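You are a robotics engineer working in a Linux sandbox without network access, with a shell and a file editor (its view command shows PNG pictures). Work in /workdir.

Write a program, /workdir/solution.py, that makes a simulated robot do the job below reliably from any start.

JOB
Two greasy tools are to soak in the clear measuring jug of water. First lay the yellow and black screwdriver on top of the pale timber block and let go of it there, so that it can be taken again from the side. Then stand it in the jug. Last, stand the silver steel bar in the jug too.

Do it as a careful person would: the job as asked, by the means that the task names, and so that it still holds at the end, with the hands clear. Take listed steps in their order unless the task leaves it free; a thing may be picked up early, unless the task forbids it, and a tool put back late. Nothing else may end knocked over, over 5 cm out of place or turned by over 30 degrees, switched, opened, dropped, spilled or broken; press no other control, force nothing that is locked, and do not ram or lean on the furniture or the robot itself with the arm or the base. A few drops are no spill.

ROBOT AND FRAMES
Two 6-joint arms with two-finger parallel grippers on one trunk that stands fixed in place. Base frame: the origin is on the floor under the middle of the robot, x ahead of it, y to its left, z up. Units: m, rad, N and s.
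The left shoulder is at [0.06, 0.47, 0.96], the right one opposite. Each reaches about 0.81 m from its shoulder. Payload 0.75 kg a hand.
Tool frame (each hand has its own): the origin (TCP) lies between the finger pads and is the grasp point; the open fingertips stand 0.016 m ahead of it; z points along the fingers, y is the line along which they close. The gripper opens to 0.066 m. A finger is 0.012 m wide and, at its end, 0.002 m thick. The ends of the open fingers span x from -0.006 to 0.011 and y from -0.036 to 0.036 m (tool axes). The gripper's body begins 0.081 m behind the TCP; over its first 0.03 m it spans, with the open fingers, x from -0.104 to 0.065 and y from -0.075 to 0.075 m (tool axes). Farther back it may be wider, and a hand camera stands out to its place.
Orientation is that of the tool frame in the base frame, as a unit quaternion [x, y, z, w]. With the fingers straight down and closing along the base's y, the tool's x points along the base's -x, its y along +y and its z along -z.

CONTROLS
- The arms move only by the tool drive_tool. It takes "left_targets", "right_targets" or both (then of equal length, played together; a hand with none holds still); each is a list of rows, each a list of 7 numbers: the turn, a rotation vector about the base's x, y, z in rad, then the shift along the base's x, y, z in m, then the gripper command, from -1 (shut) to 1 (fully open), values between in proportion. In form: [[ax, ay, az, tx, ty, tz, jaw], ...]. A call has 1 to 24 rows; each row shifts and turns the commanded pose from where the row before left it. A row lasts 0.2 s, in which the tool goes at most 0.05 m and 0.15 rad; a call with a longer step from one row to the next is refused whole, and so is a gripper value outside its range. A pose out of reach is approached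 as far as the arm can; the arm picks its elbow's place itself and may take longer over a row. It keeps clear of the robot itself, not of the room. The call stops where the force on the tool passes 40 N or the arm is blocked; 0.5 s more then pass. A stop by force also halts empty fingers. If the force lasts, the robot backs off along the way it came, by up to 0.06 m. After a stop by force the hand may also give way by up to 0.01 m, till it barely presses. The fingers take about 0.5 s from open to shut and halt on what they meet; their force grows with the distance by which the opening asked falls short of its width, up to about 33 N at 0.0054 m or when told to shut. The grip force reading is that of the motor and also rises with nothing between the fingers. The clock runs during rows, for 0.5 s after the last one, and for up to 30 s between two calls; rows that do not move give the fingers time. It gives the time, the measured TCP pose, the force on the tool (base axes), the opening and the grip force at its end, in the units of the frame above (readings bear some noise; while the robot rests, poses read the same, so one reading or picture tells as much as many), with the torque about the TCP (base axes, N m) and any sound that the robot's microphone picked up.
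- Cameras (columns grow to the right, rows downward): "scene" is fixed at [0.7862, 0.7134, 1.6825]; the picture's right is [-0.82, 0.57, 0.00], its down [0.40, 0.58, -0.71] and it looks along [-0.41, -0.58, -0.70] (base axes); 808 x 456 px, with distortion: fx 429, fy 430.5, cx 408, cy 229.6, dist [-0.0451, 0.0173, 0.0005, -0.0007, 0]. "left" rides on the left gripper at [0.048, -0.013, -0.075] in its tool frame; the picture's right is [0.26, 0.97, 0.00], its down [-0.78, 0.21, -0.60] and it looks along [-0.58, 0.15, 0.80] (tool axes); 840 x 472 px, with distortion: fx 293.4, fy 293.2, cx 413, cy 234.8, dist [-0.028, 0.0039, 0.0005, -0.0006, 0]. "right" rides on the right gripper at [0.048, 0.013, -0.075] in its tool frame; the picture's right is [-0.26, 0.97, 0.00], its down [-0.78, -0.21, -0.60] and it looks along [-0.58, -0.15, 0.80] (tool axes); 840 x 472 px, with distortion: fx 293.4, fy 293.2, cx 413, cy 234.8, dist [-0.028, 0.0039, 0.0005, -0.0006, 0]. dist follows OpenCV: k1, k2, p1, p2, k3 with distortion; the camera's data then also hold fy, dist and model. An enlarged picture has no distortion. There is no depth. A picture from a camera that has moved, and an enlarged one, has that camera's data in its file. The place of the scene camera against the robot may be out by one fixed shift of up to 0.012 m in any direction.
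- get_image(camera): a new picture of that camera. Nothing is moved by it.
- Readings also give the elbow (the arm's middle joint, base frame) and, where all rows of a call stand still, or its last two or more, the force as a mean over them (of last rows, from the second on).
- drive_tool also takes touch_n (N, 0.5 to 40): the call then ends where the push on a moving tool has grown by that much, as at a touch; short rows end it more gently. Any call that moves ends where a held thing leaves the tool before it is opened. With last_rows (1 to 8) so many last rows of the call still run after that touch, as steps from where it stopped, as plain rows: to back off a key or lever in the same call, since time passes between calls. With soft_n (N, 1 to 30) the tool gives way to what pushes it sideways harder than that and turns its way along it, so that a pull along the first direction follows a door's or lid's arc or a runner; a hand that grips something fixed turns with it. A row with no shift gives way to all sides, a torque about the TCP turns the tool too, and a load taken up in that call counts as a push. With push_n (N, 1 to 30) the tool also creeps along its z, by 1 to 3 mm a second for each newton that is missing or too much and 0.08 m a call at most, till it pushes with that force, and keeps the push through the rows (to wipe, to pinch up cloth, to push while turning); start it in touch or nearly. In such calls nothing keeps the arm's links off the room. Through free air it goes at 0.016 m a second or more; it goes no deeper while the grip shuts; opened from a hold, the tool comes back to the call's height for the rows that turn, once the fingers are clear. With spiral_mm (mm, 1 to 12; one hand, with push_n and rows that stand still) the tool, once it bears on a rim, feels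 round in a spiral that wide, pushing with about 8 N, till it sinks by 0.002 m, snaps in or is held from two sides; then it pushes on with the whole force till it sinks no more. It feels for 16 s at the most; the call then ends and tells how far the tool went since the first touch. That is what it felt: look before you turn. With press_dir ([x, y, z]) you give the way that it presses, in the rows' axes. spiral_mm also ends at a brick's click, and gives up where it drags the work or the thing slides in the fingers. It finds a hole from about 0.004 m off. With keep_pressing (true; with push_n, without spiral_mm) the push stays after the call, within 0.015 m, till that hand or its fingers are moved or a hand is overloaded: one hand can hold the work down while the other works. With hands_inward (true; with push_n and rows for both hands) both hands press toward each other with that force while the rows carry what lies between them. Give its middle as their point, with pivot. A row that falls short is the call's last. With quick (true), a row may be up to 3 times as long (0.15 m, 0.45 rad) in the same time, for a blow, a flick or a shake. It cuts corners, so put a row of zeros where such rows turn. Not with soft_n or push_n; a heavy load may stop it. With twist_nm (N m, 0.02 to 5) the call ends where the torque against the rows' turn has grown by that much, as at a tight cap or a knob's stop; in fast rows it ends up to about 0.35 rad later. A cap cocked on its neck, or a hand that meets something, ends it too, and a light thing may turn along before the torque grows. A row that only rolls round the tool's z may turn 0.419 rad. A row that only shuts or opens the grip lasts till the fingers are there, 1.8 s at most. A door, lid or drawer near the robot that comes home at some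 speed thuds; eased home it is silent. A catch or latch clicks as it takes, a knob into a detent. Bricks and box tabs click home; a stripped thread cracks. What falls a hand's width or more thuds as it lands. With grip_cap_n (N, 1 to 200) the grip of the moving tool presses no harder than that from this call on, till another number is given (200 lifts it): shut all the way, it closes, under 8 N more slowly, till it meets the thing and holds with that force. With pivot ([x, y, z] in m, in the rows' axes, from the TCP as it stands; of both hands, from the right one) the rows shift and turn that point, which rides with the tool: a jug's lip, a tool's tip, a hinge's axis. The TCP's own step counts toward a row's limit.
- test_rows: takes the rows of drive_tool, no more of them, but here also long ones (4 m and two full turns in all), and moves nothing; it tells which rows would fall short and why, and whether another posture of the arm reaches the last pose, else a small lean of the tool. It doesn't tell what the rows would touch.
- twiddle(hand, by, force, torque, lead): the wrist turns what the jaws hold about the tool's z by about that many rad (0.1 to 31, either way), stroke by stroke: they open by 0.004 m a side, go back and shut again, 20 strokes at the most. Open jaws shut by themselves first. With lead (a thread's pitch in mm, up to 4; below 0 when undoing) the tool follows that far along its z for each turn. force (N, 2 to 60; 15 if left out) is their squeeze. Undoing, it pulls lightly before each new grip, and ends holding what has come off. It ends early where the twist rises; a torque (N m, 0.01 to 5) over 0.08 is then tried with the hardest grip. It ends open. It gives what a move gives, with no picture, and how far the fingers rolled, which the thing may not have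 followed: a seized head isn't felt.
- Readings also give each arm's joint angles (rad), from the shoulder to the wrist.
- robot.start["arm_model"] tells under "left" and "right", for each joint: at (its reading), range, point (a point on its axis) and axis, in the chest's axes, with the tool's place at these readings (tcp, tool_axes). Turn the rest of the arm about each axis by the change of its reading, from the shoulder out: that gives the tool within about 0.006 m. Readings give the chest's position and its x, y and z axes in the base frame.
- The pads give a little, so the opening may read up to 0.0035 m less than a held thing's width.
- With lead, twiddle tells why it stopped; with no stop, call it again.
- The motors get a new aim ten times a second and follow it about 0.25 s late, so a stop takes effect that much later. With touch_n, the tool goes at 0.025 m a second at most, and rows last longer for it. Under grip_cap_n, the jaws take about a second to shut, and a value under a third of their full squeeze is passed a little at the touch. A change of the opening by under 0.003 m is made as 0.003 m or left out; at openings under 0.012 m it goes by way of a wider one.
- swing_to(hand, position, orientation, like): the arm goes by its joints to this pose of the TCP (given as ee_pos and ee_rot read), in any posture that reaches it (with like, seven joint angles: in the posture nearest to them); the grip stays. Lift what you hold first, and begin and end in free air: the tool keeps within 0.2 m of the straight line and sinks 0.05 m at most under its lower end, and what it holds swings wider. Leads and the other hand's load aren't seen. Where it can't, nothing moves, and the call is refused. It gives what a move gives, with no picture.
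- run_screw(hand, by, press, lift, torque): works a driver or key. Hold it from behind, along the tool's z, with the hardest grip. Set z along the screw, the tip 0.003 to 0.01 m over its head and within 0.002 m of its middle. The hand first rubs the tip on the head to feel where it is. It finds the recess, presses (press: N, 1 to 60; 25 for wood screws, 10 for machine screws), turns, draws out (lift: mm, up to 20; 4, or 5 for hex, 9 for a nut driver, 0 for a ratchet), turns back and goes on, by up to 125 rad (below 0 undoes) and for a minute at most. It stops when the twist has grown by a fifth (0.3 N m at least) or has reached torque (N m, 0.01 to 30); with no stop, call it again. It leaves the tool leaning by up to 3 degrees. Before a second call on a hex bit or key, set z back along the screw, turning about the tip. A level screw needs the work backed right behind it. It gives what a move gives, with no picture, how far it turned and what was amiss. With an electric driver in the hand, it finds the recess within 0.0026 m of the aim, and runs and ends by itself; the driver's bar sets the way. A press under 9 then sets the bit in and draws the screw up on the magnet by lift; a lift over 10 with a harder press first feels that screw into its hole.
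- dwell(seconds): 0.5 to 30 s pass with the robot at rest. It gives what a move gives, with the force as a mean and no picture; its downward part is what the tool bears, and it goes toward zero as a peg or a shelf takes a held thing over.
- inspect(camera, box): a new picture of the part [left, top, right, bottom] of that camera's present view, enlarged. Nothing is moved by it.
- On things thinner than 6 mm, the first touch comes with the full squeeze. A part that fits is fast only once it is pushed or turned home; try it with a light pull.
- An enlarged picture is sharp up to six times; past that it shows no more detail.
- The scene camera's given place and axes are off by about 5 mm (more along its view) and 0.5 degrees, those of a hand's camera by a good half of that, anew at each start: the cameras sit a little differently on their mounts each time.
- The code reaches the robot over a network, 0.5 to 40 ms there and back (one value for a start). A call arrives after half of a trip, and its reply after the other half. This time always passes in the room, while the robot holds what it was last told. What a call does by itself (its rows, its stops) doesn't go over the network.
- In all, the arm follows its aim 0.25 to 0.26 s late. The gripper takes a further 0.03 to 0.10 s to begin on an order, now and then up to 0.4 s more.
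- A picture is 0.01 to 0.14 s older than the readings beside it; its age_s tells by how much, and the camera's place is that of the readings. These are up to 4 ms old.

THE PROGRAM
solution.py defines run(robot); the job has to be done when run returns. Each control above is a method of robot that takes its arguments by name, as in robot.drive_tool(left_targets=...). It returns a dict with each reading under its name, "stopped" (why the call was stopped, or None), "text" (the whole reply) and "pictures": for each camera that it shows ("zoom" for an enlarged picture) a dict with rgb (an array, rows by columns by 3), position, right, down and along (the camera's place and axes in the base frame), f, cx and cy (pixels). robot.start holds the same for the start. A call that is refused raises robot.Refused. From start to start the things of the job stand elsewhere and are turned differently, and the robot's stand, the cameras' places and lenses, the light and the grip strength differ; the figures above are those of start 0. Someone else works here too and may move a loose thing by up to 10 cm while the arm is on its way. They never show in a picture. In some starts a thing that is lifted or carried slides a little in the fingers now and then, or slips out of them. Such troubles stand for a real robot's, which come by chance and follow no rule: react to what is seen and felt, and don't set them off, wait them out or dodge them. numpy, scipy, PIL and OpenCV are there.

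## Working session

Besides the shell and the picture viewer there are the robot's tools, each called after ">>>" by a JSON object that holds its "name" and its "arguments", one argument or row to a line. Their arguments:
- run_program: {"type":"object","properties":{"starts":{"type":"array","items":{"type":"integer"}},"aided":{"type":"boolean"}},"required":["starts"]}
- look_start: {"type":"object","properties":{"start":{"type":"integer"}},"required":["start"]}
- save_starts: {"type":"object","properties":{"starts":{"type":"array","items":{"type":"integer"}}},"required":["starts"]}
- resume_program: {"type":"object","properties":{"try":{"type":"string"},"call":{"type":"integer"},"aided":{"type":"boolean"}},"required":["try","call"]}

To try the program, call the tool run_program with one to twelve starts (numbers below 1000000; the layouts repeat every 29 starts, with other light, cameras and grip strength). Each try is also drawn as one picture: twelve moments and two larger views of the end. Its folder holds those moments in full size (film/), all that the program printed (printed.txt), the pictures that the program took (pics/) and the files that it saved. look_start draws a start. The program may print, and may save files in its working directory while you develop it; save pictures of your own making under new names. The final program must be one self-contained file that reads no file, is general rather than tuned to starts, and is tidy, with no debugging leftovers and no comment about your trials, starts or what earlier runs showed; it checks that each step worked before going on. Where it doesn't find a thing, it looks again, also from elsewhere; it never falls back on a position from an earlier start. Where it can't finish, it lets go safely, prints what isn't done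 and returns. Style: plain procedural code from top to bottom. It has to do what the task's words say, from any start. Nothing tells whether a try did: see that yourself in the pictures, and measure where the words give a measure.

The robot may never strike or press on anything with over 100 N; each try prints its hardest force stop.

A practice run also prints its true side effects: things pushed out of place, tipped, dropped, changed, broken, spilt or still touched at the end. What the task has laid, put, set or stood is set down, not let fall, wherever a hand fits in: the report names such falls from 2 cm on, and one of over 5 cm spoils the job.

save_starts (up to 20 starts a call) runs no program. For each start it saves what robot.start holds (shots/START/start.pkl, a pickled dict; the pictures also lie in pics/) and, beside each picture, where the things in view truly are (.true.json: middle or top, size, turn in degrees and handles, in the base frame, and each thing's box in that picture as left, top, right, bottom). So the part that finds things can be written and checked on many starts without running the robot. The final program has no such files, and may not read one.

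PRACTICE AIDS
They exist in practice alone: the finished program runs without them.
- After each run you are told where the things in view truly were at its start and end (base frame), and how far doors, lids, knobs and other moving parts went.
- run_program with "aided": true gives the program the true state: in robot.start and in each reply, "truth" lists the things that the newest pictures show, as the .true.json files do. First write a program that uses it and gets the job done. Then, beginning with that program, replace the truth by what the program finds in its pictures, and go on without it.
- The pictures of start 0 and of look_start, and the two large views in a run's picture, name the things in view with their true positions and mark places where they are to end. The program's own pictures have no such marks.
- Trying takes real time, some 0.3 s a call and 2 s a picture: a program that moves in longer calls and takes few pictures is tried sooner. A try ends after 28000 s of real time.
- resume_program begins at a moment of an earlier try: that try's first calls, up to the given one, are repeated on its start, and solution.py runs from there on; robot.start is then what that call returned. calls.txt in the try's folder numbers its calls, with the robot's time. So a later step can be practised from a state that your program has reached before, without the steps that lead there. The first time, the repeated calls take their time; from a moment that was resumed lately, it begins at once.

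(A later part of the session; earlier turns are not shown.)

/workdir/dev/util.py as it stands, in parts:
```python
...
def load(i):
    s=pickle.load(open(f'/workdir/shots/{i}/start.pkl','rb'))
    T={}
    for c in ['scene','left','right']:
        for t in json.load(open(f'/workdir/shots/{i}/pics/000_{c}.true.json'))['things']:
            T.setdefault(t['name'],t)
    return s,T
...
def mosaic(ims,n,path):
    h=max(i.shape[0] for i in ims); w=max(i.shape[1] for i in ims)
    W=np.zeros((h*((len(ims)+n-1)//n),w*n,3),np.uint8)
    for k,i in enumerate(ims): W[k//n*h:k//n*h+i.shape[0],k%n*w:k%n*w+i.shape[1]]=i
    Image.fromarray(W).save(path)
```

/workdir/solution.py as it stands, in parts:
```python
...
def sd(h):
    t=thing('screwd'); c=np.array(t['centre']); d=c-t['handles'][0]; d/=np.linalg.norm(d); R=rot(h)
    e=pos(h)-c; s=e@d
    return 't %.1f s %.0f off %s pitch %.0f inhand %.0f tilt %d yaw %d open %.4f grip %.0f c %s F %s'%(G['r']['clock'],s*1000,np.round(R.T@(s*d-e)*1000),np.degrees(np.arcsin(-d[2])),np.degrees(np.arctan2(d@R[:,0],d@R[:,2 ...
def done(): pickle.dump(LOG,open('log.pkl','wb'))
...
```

View /workdir/pics/a.png

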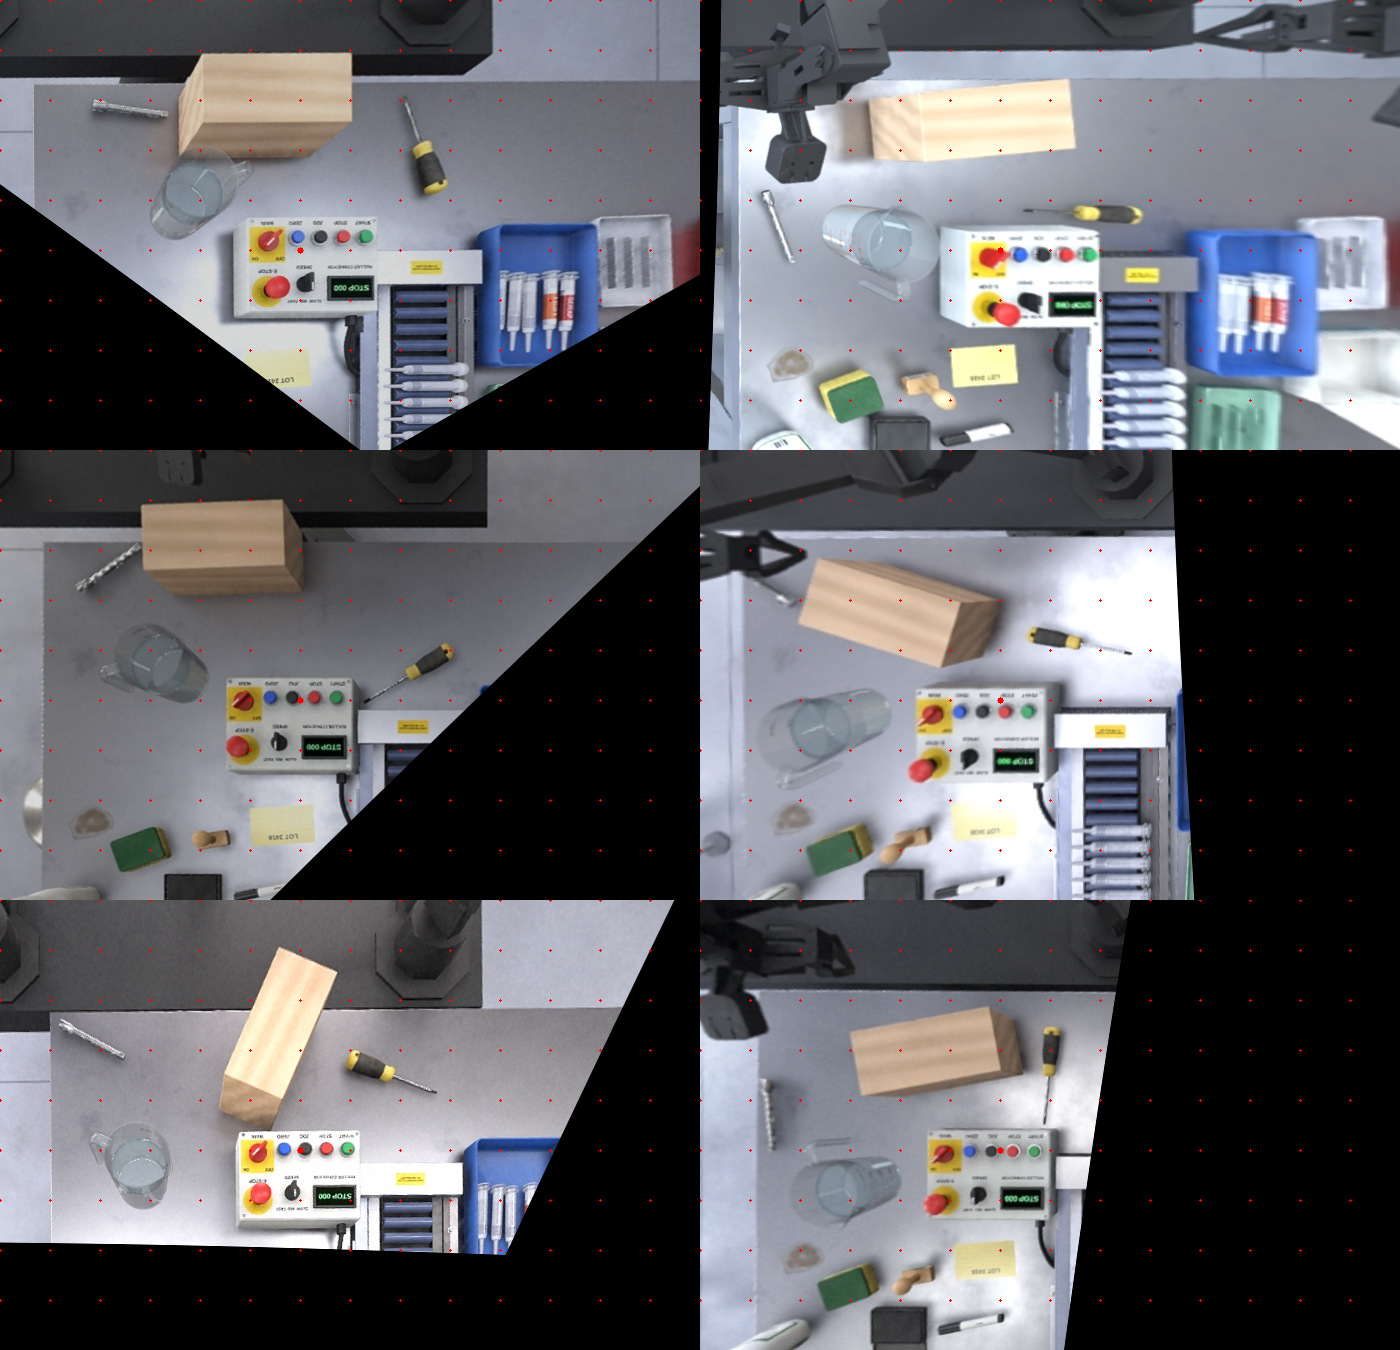

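```bash
mkdir -p /workdir/src; cd /workdir/src; cat > 1_head.py <<'E'
"""Lay the screwdriver on the timber block, take it again from the side and stand it in
the jug, then stand the steel bar in the jug.

Hands and cameras are first calibrated on the block. Each thing is found by fitting a
model of its shape to pictures, and each move is planned clear of all that was found.
"""
from types import SimpleNamespace

import cv2
import numpy as np
from scipy.optimize import least_squares
from scipy.spatial.transform import Rotation

# ---------------------------------------------------------------- the robot

HANDS = ("left", "right")
OTHER = {"left": "right", "right": "left"}
UPPER_ARM, FOREARM, WRIST_TO_TCP, ELBOW_CRANK = 0.3059, 0.3, 0.1997, 0.196
# Joint ranges that are used: short of the stops, the straight elbow and the straight wrist.
JOINT_LOW = np.array([-1.9, -1.2, 0.45, -2.9, 0.25, -2.92])
JOINT_HIGH = np.array([1.9, 1.18, 2.75, 2.9, 2.1, 2.92])
FULL_OPENING = 0.066
# Cross-sections of a finger in the tool frame: z, x from, x to, inner and outer y beyond the pad.
FINGER = np.array([[0.016, -0.004, 0.008, 0.0, 0.002],
                   [-0.036, -0.020, 0.024, 0.005, 0.025],
                   [-0.050, -0.028, 0.031, 0.007, 0.028],
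                   [-0.060, -0.027, 0.030, 0.008, 0.029],
                   [-0.078, -0.019, 0.024, 0.008, 0.029]])
FINGERTIP = np.array([0.0076, 0.033, 0.016])
# Balls (x, y, z, radius) that cover the rest of a hand: rail, cameras, motor and wrist.
HAND_BALLS = np.array(
    [[x, y, -0.091, 0.017] for x in (-0.009, 0.012) for y in np.linspace(-0.062, 0.062, 7)]
    + [[x, y, z, 0.018] for x, z in ((-0.100, -0.120), (-0.075, -0.130)) for y in (-0.014, 0.014)]
    + [[0.052, -0.012, -0.084, 0.015], [0.052, 0.012, -0.084, 0.015], [-0.05, 0, -0.132, 0.018],
       [-0.005, 0, -0.122, 0.042], [0, 0, -0.165, 0.045], [0, 0, -0.2, 0.045]])

# ---------------------------------------------------------------- the things

UP = np.array([0.0, 0.0, 1.0])
TABLE = 0.86
BLOCK_TOP = TABLE + 0.12
BLOCK_BOX = np.array([[-0.13, -0.06, TABLE], [0.13, 0.06, BLOCK_TOP]])
JUG_FLOOR, JUG_WATER, JUG_RIM = TABLE + 0.004, TABLE + 0.083, TABLE + 0.145
JUG_RADII = (0.051, 0.059)
JUG_HANDLE_BOX = np.array([[0.05, -0.013, TABLE + 0.03], [0.105, 0.013, TABLE + 0.135]])
# The workplace, about the middle button of the control panel.
FURNITURE_BOXES = np.array([[[-0.040, -0.130, TABLE], [0.137, 0.115, TABLE + 0.062]],
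                            [[-0.015, -0.120, TABLE], [0.130, 0.100, TABLE + 0.088]],
                            [[0.070, -0.120, TABLE], [0.125, -0.070, TABLE + 0.105]],
                            [[0.020, 0.110, TABLE], [1.0, 0.345, TABLE + 0.065]],
                            [[-0.040, 0.345, TABLE], [0.6, 0.900, TABLE + 0.055]],
                            [[0.230, -0.380, TABLE], [0.6, 0.0, TABLE + 0.075]],
                            [[0.330, -0.530, TABLE], [0.5, -0.380, TABLE + 0.290]]])
TABLE_AREA = np.array([[-0.332, -0.53], [0.30, 0.80]])

# What is known at present: readings, calibration and the places of the things.
W = SimpleNamespace()


class Trouble(Exception):
    """A step did not work out."""

E
cat > 2_geom.py <<'E'

# ---------------------------------------------------------------- geometry


def unit(v):
    return v / np.maximum(np.linalg.norm(v, axis=-1, keepdims=True), 1e-9)


def length(v):
    return np.sqrt(dot(v, v))


def dot(a, b):
    return np.einsum("...i,...i->...", a, b)


def apply(R, v):
    return np.einsum("...ij,...j->...i", R, v)


def inverse(R):
    return np.swapaxes(R, -1, -2)


def turn(axis, angle):
    """Rotation matrices about the x, y or z axis (0, 1 or 2)."""
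    i, j = (axis + 1) % 3, (axis + 2) % 3
    R = np.zeros(np.shape(angle) + (3, 3))
    R[..., axis, axis] = 1
    R[..., i, i] = R[..., j, j] = np.cos(angle)
    R[..., j, i], R[..., i, j] = np.sin(angle), -np.sin(angle)
    return R


def heading(yaw, dip=0.0):
    """Unit vectors of that yaw that dip below the level by that angle."""
    return np.stack(np.broadcast_arrays(np.cos(yaw) * np.cos(dip), np.sin(yaw) * np.cos(dip), -np.sin(dip)), -1)


def yaw_of(v):
    return np.arctan2(v[..., 1], v[..., 0])


def facing(yaw, dip, roll):
    """Tool axes with the fingers along heading(yaw, dip); unrolled, the tool's x is on the underside."""
    return turn(2, yaw) @ turn(1, np.pi / 2 + dip) @ turn(2, roll)


def grid(*values):
    """All combinations of the values, as one flat array for each."""
    return [g.ravel() for g in np.meshgrid(*values, indexing="ij")]


def spot(place, z=0.0):
    """The point at height z over a place (x, y, ...)."""
    return np.stack(np.broadcast_arrays(place[..., 0], place[..., 1], z), -1)


def from_local(place, points):
    """Points given about a place (x, y, yaw), in the base frame."""
    return points @ turn(2, place[2]).T + spot(place)


def to_local(place, points):
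    return (points - spot(place)) @ turn(2, place[2])


def box_distance(points, box):
    out = np.maximum(box[0] - points, points - box[1])
    return length(np.maximum(out, 0)) + np.minimum(out.max(-1), 0)


def segment_distance(points, a, b):
    t = np.clip(dot(points - a, b - a) / dot(b - a, b - a), 0, 1)
    return length(points - a - t[..., None] * (b - a))


# ---------------------------------------------------------------- kinematics and clearance


def forward(hand, q):
    """TCP, tool axes and elbow for joint angles q."""
    upper = q[..., 1] + ELBOW_CRANK
    elbow = W.shoulder[hand] + UPPER_ARM * heading(q[..., 0], upper - np.pi / 2)
    fore = turn(2, q[..., 0]) @ turn(1, q[..., 1] + q[..., 2])
    R = fore @ turn(2, q[..., 3]) @ turn(1, q[..., 4]) @ turn(2, q[..., 5])
    return elbow + FOREARM * fore[..., 2] + WRIST_TO_TCP * R[..., 2], R, elbow


def joints_for(hand, p, R):
    """Joint angles for poses of the TCP; those out of reach come out with a straight elbow."""
    wrist = p - WRIST_TO_TCP * R[..., 2] - W.shoulder[hand]
    cosine = (dot(wrist, wrist) - UPPER_ARM ** 2 - FOREARM ** 2) / (2 * UPPER_ARM * FOREARM)
    bend = np.arccos(np.clip(cosine, -1, 1))
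    upper = (np.arctan2(length(wrist[..., :2]), wrist[..., 2])
             - np.arctan2(FOREARM * np.sin(bend), UPPER_ARM + FOREARM * np.cos(bend)))
    M = inverse(turn(2, yaw_of(wrist)) @ turn(1, upper + bend)) @ R
    return np.stack([yaw_of(wrist), upper - ELBOW_CRANK, bend + ELBOW_CRANK,
                     np.arctan2(M[..., 1, 2], M[..., 0, 2]), np.arccos(np.clip(M[..., 2, 2], -1, 1)),
                     np.arctan2(M[..., 2, 1], -M[..., 2, 0])], -1)


def joint_room(q):
    """How far the joints are inside their ranges."""
    return np.minimum(q - JOINT_LOW, JOINT_HIGH - q).min(-1)


def read_pose(hand):
    return np.array(W.reading[hand + "_ee_pos"]), Rotation.from_quat(W.reading[hand + "_ee_rot"]).as_matrix()


def joints(hand):
    """The joint angles as they truly are."""
    return joints_for(hand, *read_pose(hand)) + W.offsets[hand]


def pose(hand):
    return forward(hand, joints(hand))[:2]


def opening(hand):
    return W.reading[hand + "_opening"]


def finger_points(gap, depths):
    """Corners of the fingers' cross-sections in the tool frame, as (finger, corner, xyz)."""
    x0, x1, y0, y1 = (np.interp(-depths, -FINGER[:, 0], FINGER[:, k]) for k in range(1, 5))
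    one = np.concatenate([np.stack([x, y + gap / 2, depths], -1) for x in (x0, x1) for y in (y0, y1)])
    return np.stack([one, one * [1, -1, 1]])


def tool_balls(name, lie):
    """Balls that cover a tool with this middle and direction."""
    along, radius = TOOLS[name].profile
    s = np.linspace(along[0] + 0.008, along[-1] - 0.004, 14)
    return np.c_[lie[0] + s[:, None] * lie[1], np.interp(s, along, radius)]


def jug_radius(z):
    return np.interp(z, (TABLE, JUG_RIM), JUG_RADII)


def jug_distance(points):
    local = to_local(W.jug, points)
    section = np.stack([length(local[..., :2]), local[..., 2]], -1)
    wall = segment_distance(section, np.array([JUG_RADII[0], TABLE]), np.array([JUG_RADII[1], JUG_RIM]))
    return np.minimum(wall - 0.002, box_distance(local, JUG_HANDLE_BOX))


def tools_distance(points):
    """Distance to the tools that are not in a hand."""
    distance = np.full(points.shape[:-1], 1.0)
    for name, (middle, direction) in W.tools.items():
        for a, b, radius in TOOLS[name].rods:
            distance = np.minimum(distance, segment_distance(points, middle + a * direction, middle + b * direction) - radius)
    return distance


def room_distance(points, grace=0.0):
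    """Distance to the nearest thing; table and block count as lower by grace."""
    raised = points + np.multiply.outer(grace, UP)
    found = [raised[..., 2] - TABLE, tools_distance(points)]
    if W.block is not None:
        found.append(box_distance(to_local(W.block, raised), BLOCK_BOX))
    if W.panel is not None:
        local = to_local(W.panel, points)
        found += [box_distance(local, box) for box in FURNITURE_BOXES]
    found.append(points[..., 2] - JUG_RIM if W.jug is None else jug_distance(points))
    return np.min(found, 0)


def clearance(hand, q, gap, held=None, resting=False):
    """Free space round an arm, its fingers and what they hold, for postures q.

    With resting, the fingertips and the held tool may lie on the table or on the block.
    """
    p, R, elbow = forward(hand, q)
    fingers = finger_points(gap, np.linspace(0.016, -0.074, 19 if resting else 7)).reshape(-1, 3)
    carried = tool_balls(*held) if held else np.zeros((0, 4))
    balls = np.concatenate([HAND_BALLS, np.c_[fingers, 0 * fingers[:, 0]], carried])
    grace = np.r_[0 * HAND_BALLS[:, 0], np.clip(fingers[:, 2] + 0.02, 0, 0.025), 0 * carried[:, 0] + 0.025]
    points = p[..., None, :] + balls[:, :3] @ inverse(R)
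    elbow, wrist = elbow[..., None, :], (p - WRIST_TO_TCP * R[..., 2])[..., None, :]
    shoulder = W.shoulder[hand]
    far_p, far_R, far_elbow = forward(OTHER[hand], joints(OTHER[hand]))
    far_wrist = far_p - WRIST_TO_TCP * far_R[:, 2]
    found = [room_distance(points, grace * resting),
             segment_distance(points, shoulder - 0.13 * UP, shoulder - 0.03 * UP) - 0.075,
             segment_distance(points, shoulder, elbow) - 0.02,
             segment_distance(points, elbow, 0.3 * elbow + 0.7 * wrist) - 0.005,
             segment_distance(points, far_elbow, far_wrist) - 0.05,
             segment_distance(points, far_wrist, far_p - 0.08 * far_R[:, 2]) - 0.11]
    forearm = elbow + np.linspace(0, 0.8, 5)[:, None] * (wrist - elbow)
    return np.minimum((np.min(found, 0) - balls[:, 3]).min(-1), room_distance(forearm).min(-1) - 0.045)

E
cat > 3_motion.py <<'E'

# ---------------------------------------------------------------- moving


def friction_lag(hand, q, way):
    """By how much the joints come to rest off their aims after turning that way (+1 or -1)."""
    p, R, _ = forward(hand, q)
    lever = length((p - 0.1 * R[:, 2] - W.shoulder[hand])[:2])
    onward = np.array([-0.002, 0.026 * lever - 0.008, 0.001, -0.006, -0.001, -0.003])
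    back = np.array([0.002, 0.078 * lever, 0.012, 0.006, 0.006, 0.003])
    return np.where(way > 0, onward + W.trim[hand][1], back + W.trim[hand][0])


def send(hand, rows, **options):
    """Play rows with the present grip. Tells whether they were stopped."""
    jaw = 2 * W.gap[hand] / FULL_OPENING - 1
    for first in range(0, len(rows), 24):
        targets = [[*map(float, row), float(jaw)] for row in rows[first:first + 24]]
        W.reading = W.robot.drive_tool(**{hand + "_targets": targets}, **options)
        if W.reading["stopped"]:
            W.aim[hand] = read_pose(hand)
            note("STOP", hand, W.reading["stopped"][:90])  # DEBUG
            return True
    return False


def drive(hand, postures, speed=0.15, **options):
    """Pass through postures, aiming ahead of the joints' friction. Tells whether it was stopped."""
    rows, q = [], joints(hand)
    for goal in postures:
        line = forward(hand, np.linspace(q, goal, 9))[0]
        travel = max(length(np.diff(line, axis=0)).sum(), 0.22 * np.abs(goal - q).max())
        W.way[hand] = np.where(np.abs(goal - q) > 0.0015, np.sign(goal - q), W.way[hand])
        for step in np.linspace(q, goal, int(travel / (0.2 * speed)) + 2)[1:]:
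            p, R, _ = forward(hand, step - W.offsets[hand] - friction_lag(hand, step, W.way[hand]))
            row = np.r_[Rotation.from_matrix(R @ W.aim[hand][1].T).as_rotvec(), p - W.aim[hand][0]]
            parts = int(max(length(row[:3]) / 0.145, length(row[3:]) / 0.048)) + 1
            rows += [row / parts] * parts
            W.aim[hand] = (p, R)
        q = goal
    if send(hand, rows + [np.zeros(6)], **options):
        return True
    index = ((W.way[hand] > 0).astype(int), np.arange(6))
    W.trim[hand][index] = np.clip(W.trim[hand][index] + 0.7 * (joints(hand) - q), -0.03, 0.03)
    return False


def miss(hand, q):
    """How far the TCP is from where posture q has it."""
    return length(pose(hand)[0] - forward(hand, q)[0])


def settle(hand, q, within=0.0015):
    """Work off what is left between the arm and posture q."""
    for _ in range(4):
        if miss(hand, q) < within:
            return
        drive(hand, [q], 0.04)


def grip(hand, gap):
    """Set the fingers that far apart; 0 shuts them."""
    W.gap[hand] = gap
    for _ in range(3):
        if not send(hand, [np.zeros(6)] * 2):
            return


def straight(hand, q, shift, steps=4):
    """Postures that shift the tool along a straight line from postures q on."""
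    p, R, _ = forward(hand, q)
    shifts = np.linspace(0, 1, steps + 1)[1:, None] * np.asarray(shift)[..., None, :]
    return joints_for(hand, p[..., None, :] + shifts, R[..., None, :, :])


def fall_risk(hand, path, held):
    """How bad a fall of the held tool would be at each posture of a path."""
    p, R, _ = forward(hand, path)
    middle = p + apply(R, held[1][0])
    local = to_local(W.panel, spot(middle, TABLE))
    to_edge = (local[..., :2] - TABLE_AREA[0]).min(-1)
    to_furniture = np.min([box_distance(local, box) for box in FURNITURE_BOXES], 0)
    return middle[..., 2] - TABLE + 2 * np.maximum(0.12 - to_edge, 0) + 2 * np.maximum(0.1 - to_furniture, 0)


def route(hand, start, goal, held=None):
    """Postures that lead to the goal through free space, or None."""
    gap = max(opening(hand), W.gap[hand])
    ends = clearance(hand, np.array([start, goal]), gap, held)
    best, best_cost = None, np.inf
    for spread in (0.0, 0.1, 0.25, 0.5, 0.8):
        count = 120 if spread else 1
        stray = W.random.normal(size=(count, 1, 6)) + 0.5 * W.random.normal(size=(count, 2, 6))
        vias = np.linspace(start, goal, 5)[[1, 3]] + spread * stray * [0.7, 0.7, 1, 1.5, 1.5, 1.5]
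        vias = np.clip(vias, np.minimum(JOINT_LOW, start), np.maximum(JOINT_HIGH, start))
        knots = [np.tile(start, (count, 1)), vias[:, 0], vias[:, 1], np.tile(goal, (count, 1))]
        path = np.concatenate([np.linspace(a, b, n, axis=1) for a, b, n in zip(knots, knots[1:], (9, 16, 9))], 1)
        steps = length(np.diff(forward(hand, path)[0], axis=1)) + 0.05 * length(np.diff(path, axis=1))
        gone = np.c_[np.zeros(count), np.cumsum(steps, 1)]
        needed = np.minimum(np.minimum(ends[0] + 0.3 * gone, ends[1] + 0.3 * (gone[:, -1:] - gone)) - 0.004, 0.025)
        cost = gone[:, -1] + (4 * fall_risk(hand, path, held).mean(1) if held else 0)
        for k in np.argsort(cost):
            if cost[k] < best_cost and (clearance(hand, path[k], gap, held) > needed[k]).all():
                best, best_cost = [*vias[k], goal], cost[k]
        if best and (not held or spread >= 0.25):
            break
    return best


def travel(hand, goal, speed=0.15):
    """Go to a posture through free space."""
    for _ in range(3):
        way = route(hand, joints(hand), goal, W.held.get(hand))
        if way is None:
            raise Trouble("there is no free way for the %s arm" % hand)
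        stopped = drive(hand, way, speed)
        check_grip(hand)
        note("travel", hand, "miss %.1f" % (1000 * miss(hand, goal)), goal, W.trim[hand].ravel() * 1000)  # DEBUG
        if not stopped and miss(hand, goal) < 0.02:
            return
    raise Trouble("the %s arm does not get where it should" % hand)


def check_grip(hand):
    if hand in W.held and opening(hand) < 0.003:
        raise Trouble("the %s slipped out of the fingers" % W.held.pop(hand)[0])


def park(hand):
    """Draw the arm back, out of the other arm's way and the cameras' view."""
    shoulder = W.shoulder[hand]
    yaw = 0.25 * np.sign(shoulder[1])
    goal = joints_for(hand, shoulder + 0.24 * heading(yaw) + 0.2 * UP, facing(yaw, 1.3, 0.0))
    if miss(hand, goal) > 0.03:
        travel(hand, goal)

E
cat > 4_cam.py <<'E'

# ---------------------------------------------------------------- pictures


def picture_axes(picture):
    return np.stack([picture["right"], picture["down"], picture["along"]], 1)


def camera_pose(camera, q, fixes):
    """Place and axes of a camera, given its arm's joint angles and the correction of its mount."""
    place, axes = W.mount[camera]
    place, axes = place + fixes[:3], Rotation.from_rotvec(fixes[3:]).as_matrix() @ axes
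    if camera == "scene":
        return place, axes
    p, R, _ = forward(camera, q)
    return p + apply(R, place), R @ axes


def place_view(view):
    """Give a view its camera's calibrated pose, and mark what the robot hides in it."""
    q = {hand: view.joints[hand] + W.offsets[hand] for hand in HANDS}
    view.place, view.axes = camera_pose(view.camera, q.get(view.camera), W.fixes[view.camera])
    free = np.ones(view.rgb.shape[:2], np.uint8)
    for hand in HANDS:
        p, R, elbow = forward(hand, q[hand])
        for depths in (FINGER[:2, 0], FINGER[1:, 0]):
            for corners in p + finger_points(view.gaps[hand], depths) @ R.T:
                if hand == view.camera or depth_of(view, corners).min() > 0.02:
                    cv2.fillConvexPoly(free, cv2.convexHull(project(view, corners).astype(np.int32)), 0)
        if hand != view.camera:
            links = np.linspace([W.shoulder[hand] - 0.1 * UP, elbow], [elbow, p - WRIST_TO_TCP * R[:, 2]], 12)
            centres = np.concatenate([p + HAND_BALLS[:, :3] @ R.T, links.reshape(-1, 3)])
            radii = np.r_[HAND_BALLS[:, 3], np.full(24, 0.035)]
            for pixel, depth, radius in zip(project(view, centres), depth_of(view, centres), radii):
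                if depth > 0.06:
                    cv2.circle(free, (int(pixel[0]), int(pixel[1])), int(view.focal[0] * radius / depth), 0, -1)
    view.free = cv2.erode(free, np.ones((7, 7), np.uint8)).astype(np.float32)
    return view


def make_view(camera, picture):
    view = SimpleNamespace(camera=camera, rgb=np.asarray(picture["rgb"]), dist=picture.get("dist"),
                           focal=np.array([picture["f"], picture.get("fy", picture["f"])]),
                           middle=np.array([picture["cx"], picture["cy"]]),
                           joints={hand: joints_for(hand, *read_pose(hand)) for hand in HANDS},
                           gaps={hand: opening(hand) for hand in HANDS})
    if camera != "scene":
        R = picture_axes(picture) @ W.mount[camera][1].T
        view.joints[camera] = joints_for(camera, picture["position"] - R @ W.mount[camera][0], R)
    return place_view(view)


def depth_of(view, points):
    return (points - view.place) @ view.axes[:, 2]


def project(view, points):
    """Pixels at which points appear."""
    local = (points - view.place) @ view.axes
    xy = np.clip(local[..., :2] / np.maximum(local[..., 2:], 0.004), -8, 8)
    if view.dist is not None:
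        k1, k2, p1, p2 = view.dist[:4]
        square = np.minimum(dot(xy, xy), 4)[..., None]
        xy = xy * (1 + k1 * square + k2 * square ** 2 + 2 * (xy @ [p2, p1])[..., None]) + square * [p2, p1]
    return xy * view.focal + view.middle


def sample(image, pixels):
    """Values of an image at pixels of any shape; 0 outside it."""
    flat = pixels.reshape(-1, 2).astype(np.float32)
    padded = np.concatenate([flat, np.zeros((1024 - len(flat) % 1024, 2), np.float32)])
    values = cv2.remap(image, padded.reshape(-1, 1024, 2), None, cv2.INTER_LINEAR)
    return values.reshape((-1,) + image.shape[2:])[:len(flat)].reshape(pixels.shape[:-1] + image.shape[2:])


def look(camera, middle=None, radius=None):
    """A new view from a camera: all of it, or enlarged on a ball round a point."""
    if middle is not None:
        whole = W.whole[camera]
        q = None if camera == "scene" else joints(camera)
        whole.place, whole.axes = camera_pose(camera, q, W.fixes[camera])
        size = np.array(whole.rgb.shape[1::-1])
        half = size / size[1] * max(whole.focal[0] * radius / max(depth_of(whole, middle), 0.01), size[1] / 12)
        if half[1] < 0.4 * size[1]:
            centre = np.clip(project(whole, middle), half, size - half)
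            reply = W.robot.inspect(camera=camera, box=[int(v) for v in np.r_[centre - half, centre + half]])
            return keep(make_view(camera, reply["pictures"]["zoom"]), reply)  # DEBUG
            return make_view(camera, reply["pictures"]["zoom"])
    reply = W.robot.get_image(camera=camera)
    return keep(make_view(camera, reply["pictures"][camera]), reply)  # DEBUG
    return make_view(camera, reply["pictures"][camera])


def viewpoints(hand, target, distance):
    """Free postures from which a hand's camera sees the target past its fingers, and their lines of sight."""
    place, axes = W.mount[hand]
    bearing = yaw_of(target - W.shoulder[hand])
    R = facing(*grid(bearing + np.radians(np.arange(-60, 61, 20)), np.radians(np.arange(5, 100, 10)),
                     np.radians(np.arange(0, 360, 20))))
    sight = apply(R, unit(axes[:, 2] - 0.36 * axes[:, 1]))
    q = joints_for(hand, target - distance * sight - apply(R, place), R)
    good = joint_room(q) > 0.08
    good[good] = clearance(hand, q[good], FULL_OPENING) > 0.045
    return q[good], sight[good]

E
cat > 9_init.py <<'E'

def begin(robot):
    """Take over the robot's first readings."""
    start = robot.start
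    W.__dict__.clear()
    W.robot, W.reading, W.random = robot, start, np.random.default_rng(0)
    W.block = W.panel = W.jug = None
    W.tools, W.held = {}, {}
    W.shoulder = {hand: np.add(start["chest position"], start["arm_model"][hand]["point"][1]) for hand in HANDS}
    W.offsets = {hand: np.zeros(6) for hand in HANDS}
    W.trim = {hand: np.zeros((2, 6)) for hand in HANDS}
    W.way = {hand: np.ones(6) for hand in HANDS}
    W.aim = {hand: read_pose(hand) for hand in HANDS}
    W.gap = {hand: FULL_OPENING for hand in HANDS}
    W.fixes = {camera: np.zeros(6) for camera in HANDS + ("scene",)}
    W.mount = {}
    for camera in W.fixes:
        p, R = W.aim.get(camera, (np.zeros(3), np.eye(3)))
        picture = start["pictures"][camera]
        W.mount[camera] = (R.T @ (picture["position"] - p), R.T @ picture_axes(picture))
    W.whole = {camera: make_view(camera, start["pictures"][camera]) for camera in W.fixes}

E
cat > ../dev/debug.py <<'E'

import pickle, copy, time
np.set_printoptions(suppress=True, precision=3, linewidth=220)
_F = []; _N = [0]; _T0 = time.time()
def note(*a):
    if not _F: _F.append(open("notes.txt", "w"))
    print("%6.1f" % getattr(W, "reading", {}).get("clock", 0), *a, file=_F[0], flush=True)
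def keep(view, reply=None):
    _N[0] += 1
    view.number = _N[0]
    view.truth = (reply or {}).get("truth"); view.tag = getattr(W, "tag", "")
    state = {k: v for k, v in W.__dict__.items() if k not in ("robot", "whole", "random", "views")}
    pickle.dump((view, state), open("view%03d.pkl" % _N[0], "wb"))
    return view
_TRUTH = {}
def truth(name):
    for t in W.robot.start.get("truth", []): _TRUTH.setdefault(t["name"], t)
    for t in W.reading.get("truth", []): _TRUTH[t["name"]] = t
    key = {"bar": "extension bar"}.get(name, name)
    hits = [t for n, t in _TRUTH.items() if key in n]
    return hits[0] if hits else None

E
cat > ../dev/collect.py <<'E'
TOOLS={}
def run(robot):
    begin(robot)
    C=lambda n: np.array(truth(n)["centre"])
    W.tag="start"; keep(W.whole["scene"],robot.start)
    for h in HANDS: park(h)
    W.tag="parked"; look("scene")
    for n,r in (("timber",.17),("jug",.13),("bar",.11),("screwd",.13)):
        W.tag=n; look("scene",C(n),r)
    for h in HANDS:
        for roll,dip,dist in ((0.8,1.2,.36),(2.4,.7,.38),(-.8,.6,.36),(-2.4,1.0,.36)):
            q,s=viewpoints(h,C("timber"),dist)
            k=np.argmin(np.abs(q[:,5]-roll)+2*np.abs(np.arcsin(-s[:,2])-dip)+.5*np.abs(q[:,3]))
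            travel(h,q[k]); W.tag="calib"; look(h)
        for n,dist,dip in (("jug",.33 if h=="right" else .42,.9),("screwd" if h=="left" else "bar",.27,1.5)):
            q,s=viewpoints(h,C(n),dist)
            k=np.argmin(.1*np.abs(q-joints(h)).sum(1)+2*np.abs(np.arcsin(-s[:,2])-dip))
            travel(h,q[k]); W.tag=n; look(h)
            look(h,C(n),.12)
        if h=="left":
            q,s=viewpoints(h,np.array([.58,.2,.92]),.35)
            k=np.argmin(.1*np.abs(q-joints(h)).sum(1)+2*np.abs(np.arcsin(-s[:,2])-1.2))
            travel(h,q[k]); W.tag="panel"; look(h)
        park(h)
E
cd ..; cat src/[1-4]_*.py src/9_init.py dev/debug.py dev/collect.py > solution.py
```

```text
(no output)
```

>>> {"name": "run_program", "arguments": {
  "starts": [1],
  "aided": true
}}

```text
start 1: the program crashed; ended at 5 s after 7 calls; force stops 0; side effects: none; picture: runs/008_start1/film.png
truly, at the start (base frame, m): cross screwdriver middle [0.38, 0.422, 0.875], turned -164.0 degrees; small pale timber block middle [0.34, 0.08, 0.92], turned -90.0 degrees; measuring jug middle [0.508, -0.045, 0.932], turned 110.0 degrees; extension bar middle [0.308, -0.148, 0.869], turned 82.0 degrees; jog button middle [0.582, 0.186, 0.929], slid to -0.0 (shut 0.0, open 0.004); conveyor stop button middle [0.582, 0.228, 0.929], slid to -0.0 (shut 0.0, open 0.004); counter zero button middle [0.582, 0.144, 0.929], slid to -0.0 (shut 0.0, open 0.004); conveyor start button middle [0.582, 0.27, 0.929], slid to -0.0 (shut 0.0, open 0.004); line main switch middle [0.588, 0.092, 0.932], turned to 90.0 degrees (shut 0.0, open 90.0)
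truly, at the end (base frame, m): cross screwdriver middle [0.38, 0.422, 0.875], turned -164.0 degrees; small pale timber block middle [0.34, 0.08, 0.92], turned -90.0 degrees; measuring jug middle [0.508, -0.045, 0.932], turned 110.0 degrees; extension bar middle [0.308, -0.148, 0.869], turned 82.0 degrees
truly, parts that move: jog button slides from 0 (shut) to 4 (open) mm: -0 at the start, -0 to -0 on the way, -0 at the end; conveyor stop button slides from 0 (shut) to 4 (open) mm: -0 at the start, -0 to -0 on the way, -0 at the end; counter zero button slides from 0 (shut) to 4 (open) mm: -0 at the start, -0 to -0 on the way, -0 at the end; conveyor start button slides from 0 (shut) to 4 (open) mm: -0 at the start, -0 to -0 on the way, -0 at the end; line main switch turns from 0 (shut) to 90 (open) degrees: 90 at the start, 90 to 90 on the way, 90 at the end
Traceback (most recent call last):
  File "solution.py", line 555, in run
    k=np.argmin(np.abs(q[:,5]-roll)+2*np.abs(np.arcsin(-s[:,2])-dip)+.5*np.abs(q[:,3]))
ValueError: attempt to get argmin of an empty sequence
```

```bash
cd /workdir; cut -c1-100 runs/008_start1/notes.txt; tail -2 runs/008_start1/notes.txt; df -h . | tail -1; cd dev; rm ../pics/a.png; python3 -c "
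from util import *
import glob
ims=[]
for f in sorted(glob.glob('../runs/008_start1/view*.pkl'))[1:]:
    v,s=pickle.load(open(f,'rb')); im=v.rgb.copy(); cv2.drawContours(im,cv2.findContours((v.free<.5).astype(np.uint8),1,1)[0],-1,(255,0,0),2)
    ims.append(cv2.resize(im,None,fx=.45,fy=.45,interpolation=3))
mosaic(ims,4,'../pics/a.png')"
```

```text
   3.4 travel left miss 7.5 [ 0.25  -0.514  1.738 -0.     1.646  0.   ] [  0.      2.873   0.      0
   4.9 travel right miss 3.2 [-0.25  -0.514  1.738  0.     1.646 -0.   ] [-3.309 -6.42   0.     0.  
   3.4 travel left miss 7.5 [ 0.25  -0.514  1.738 -0.     1.646  0.   ] [  0.      2.873   0.      0.      8.788   0.     20.036   0.    -16.591 -10.038   0.     17.08 ]
   4.9 travel right miss 3.2 [-0.25  -0.514  1.738  0.     1.646 -0.   ] [-3.309 -6.42   0.     0.    -1.917 -7.088  0.     0.    -1.142  5.37   0.     0.   ]
/dev/vda        252G  1.7G   80G   3% /
```

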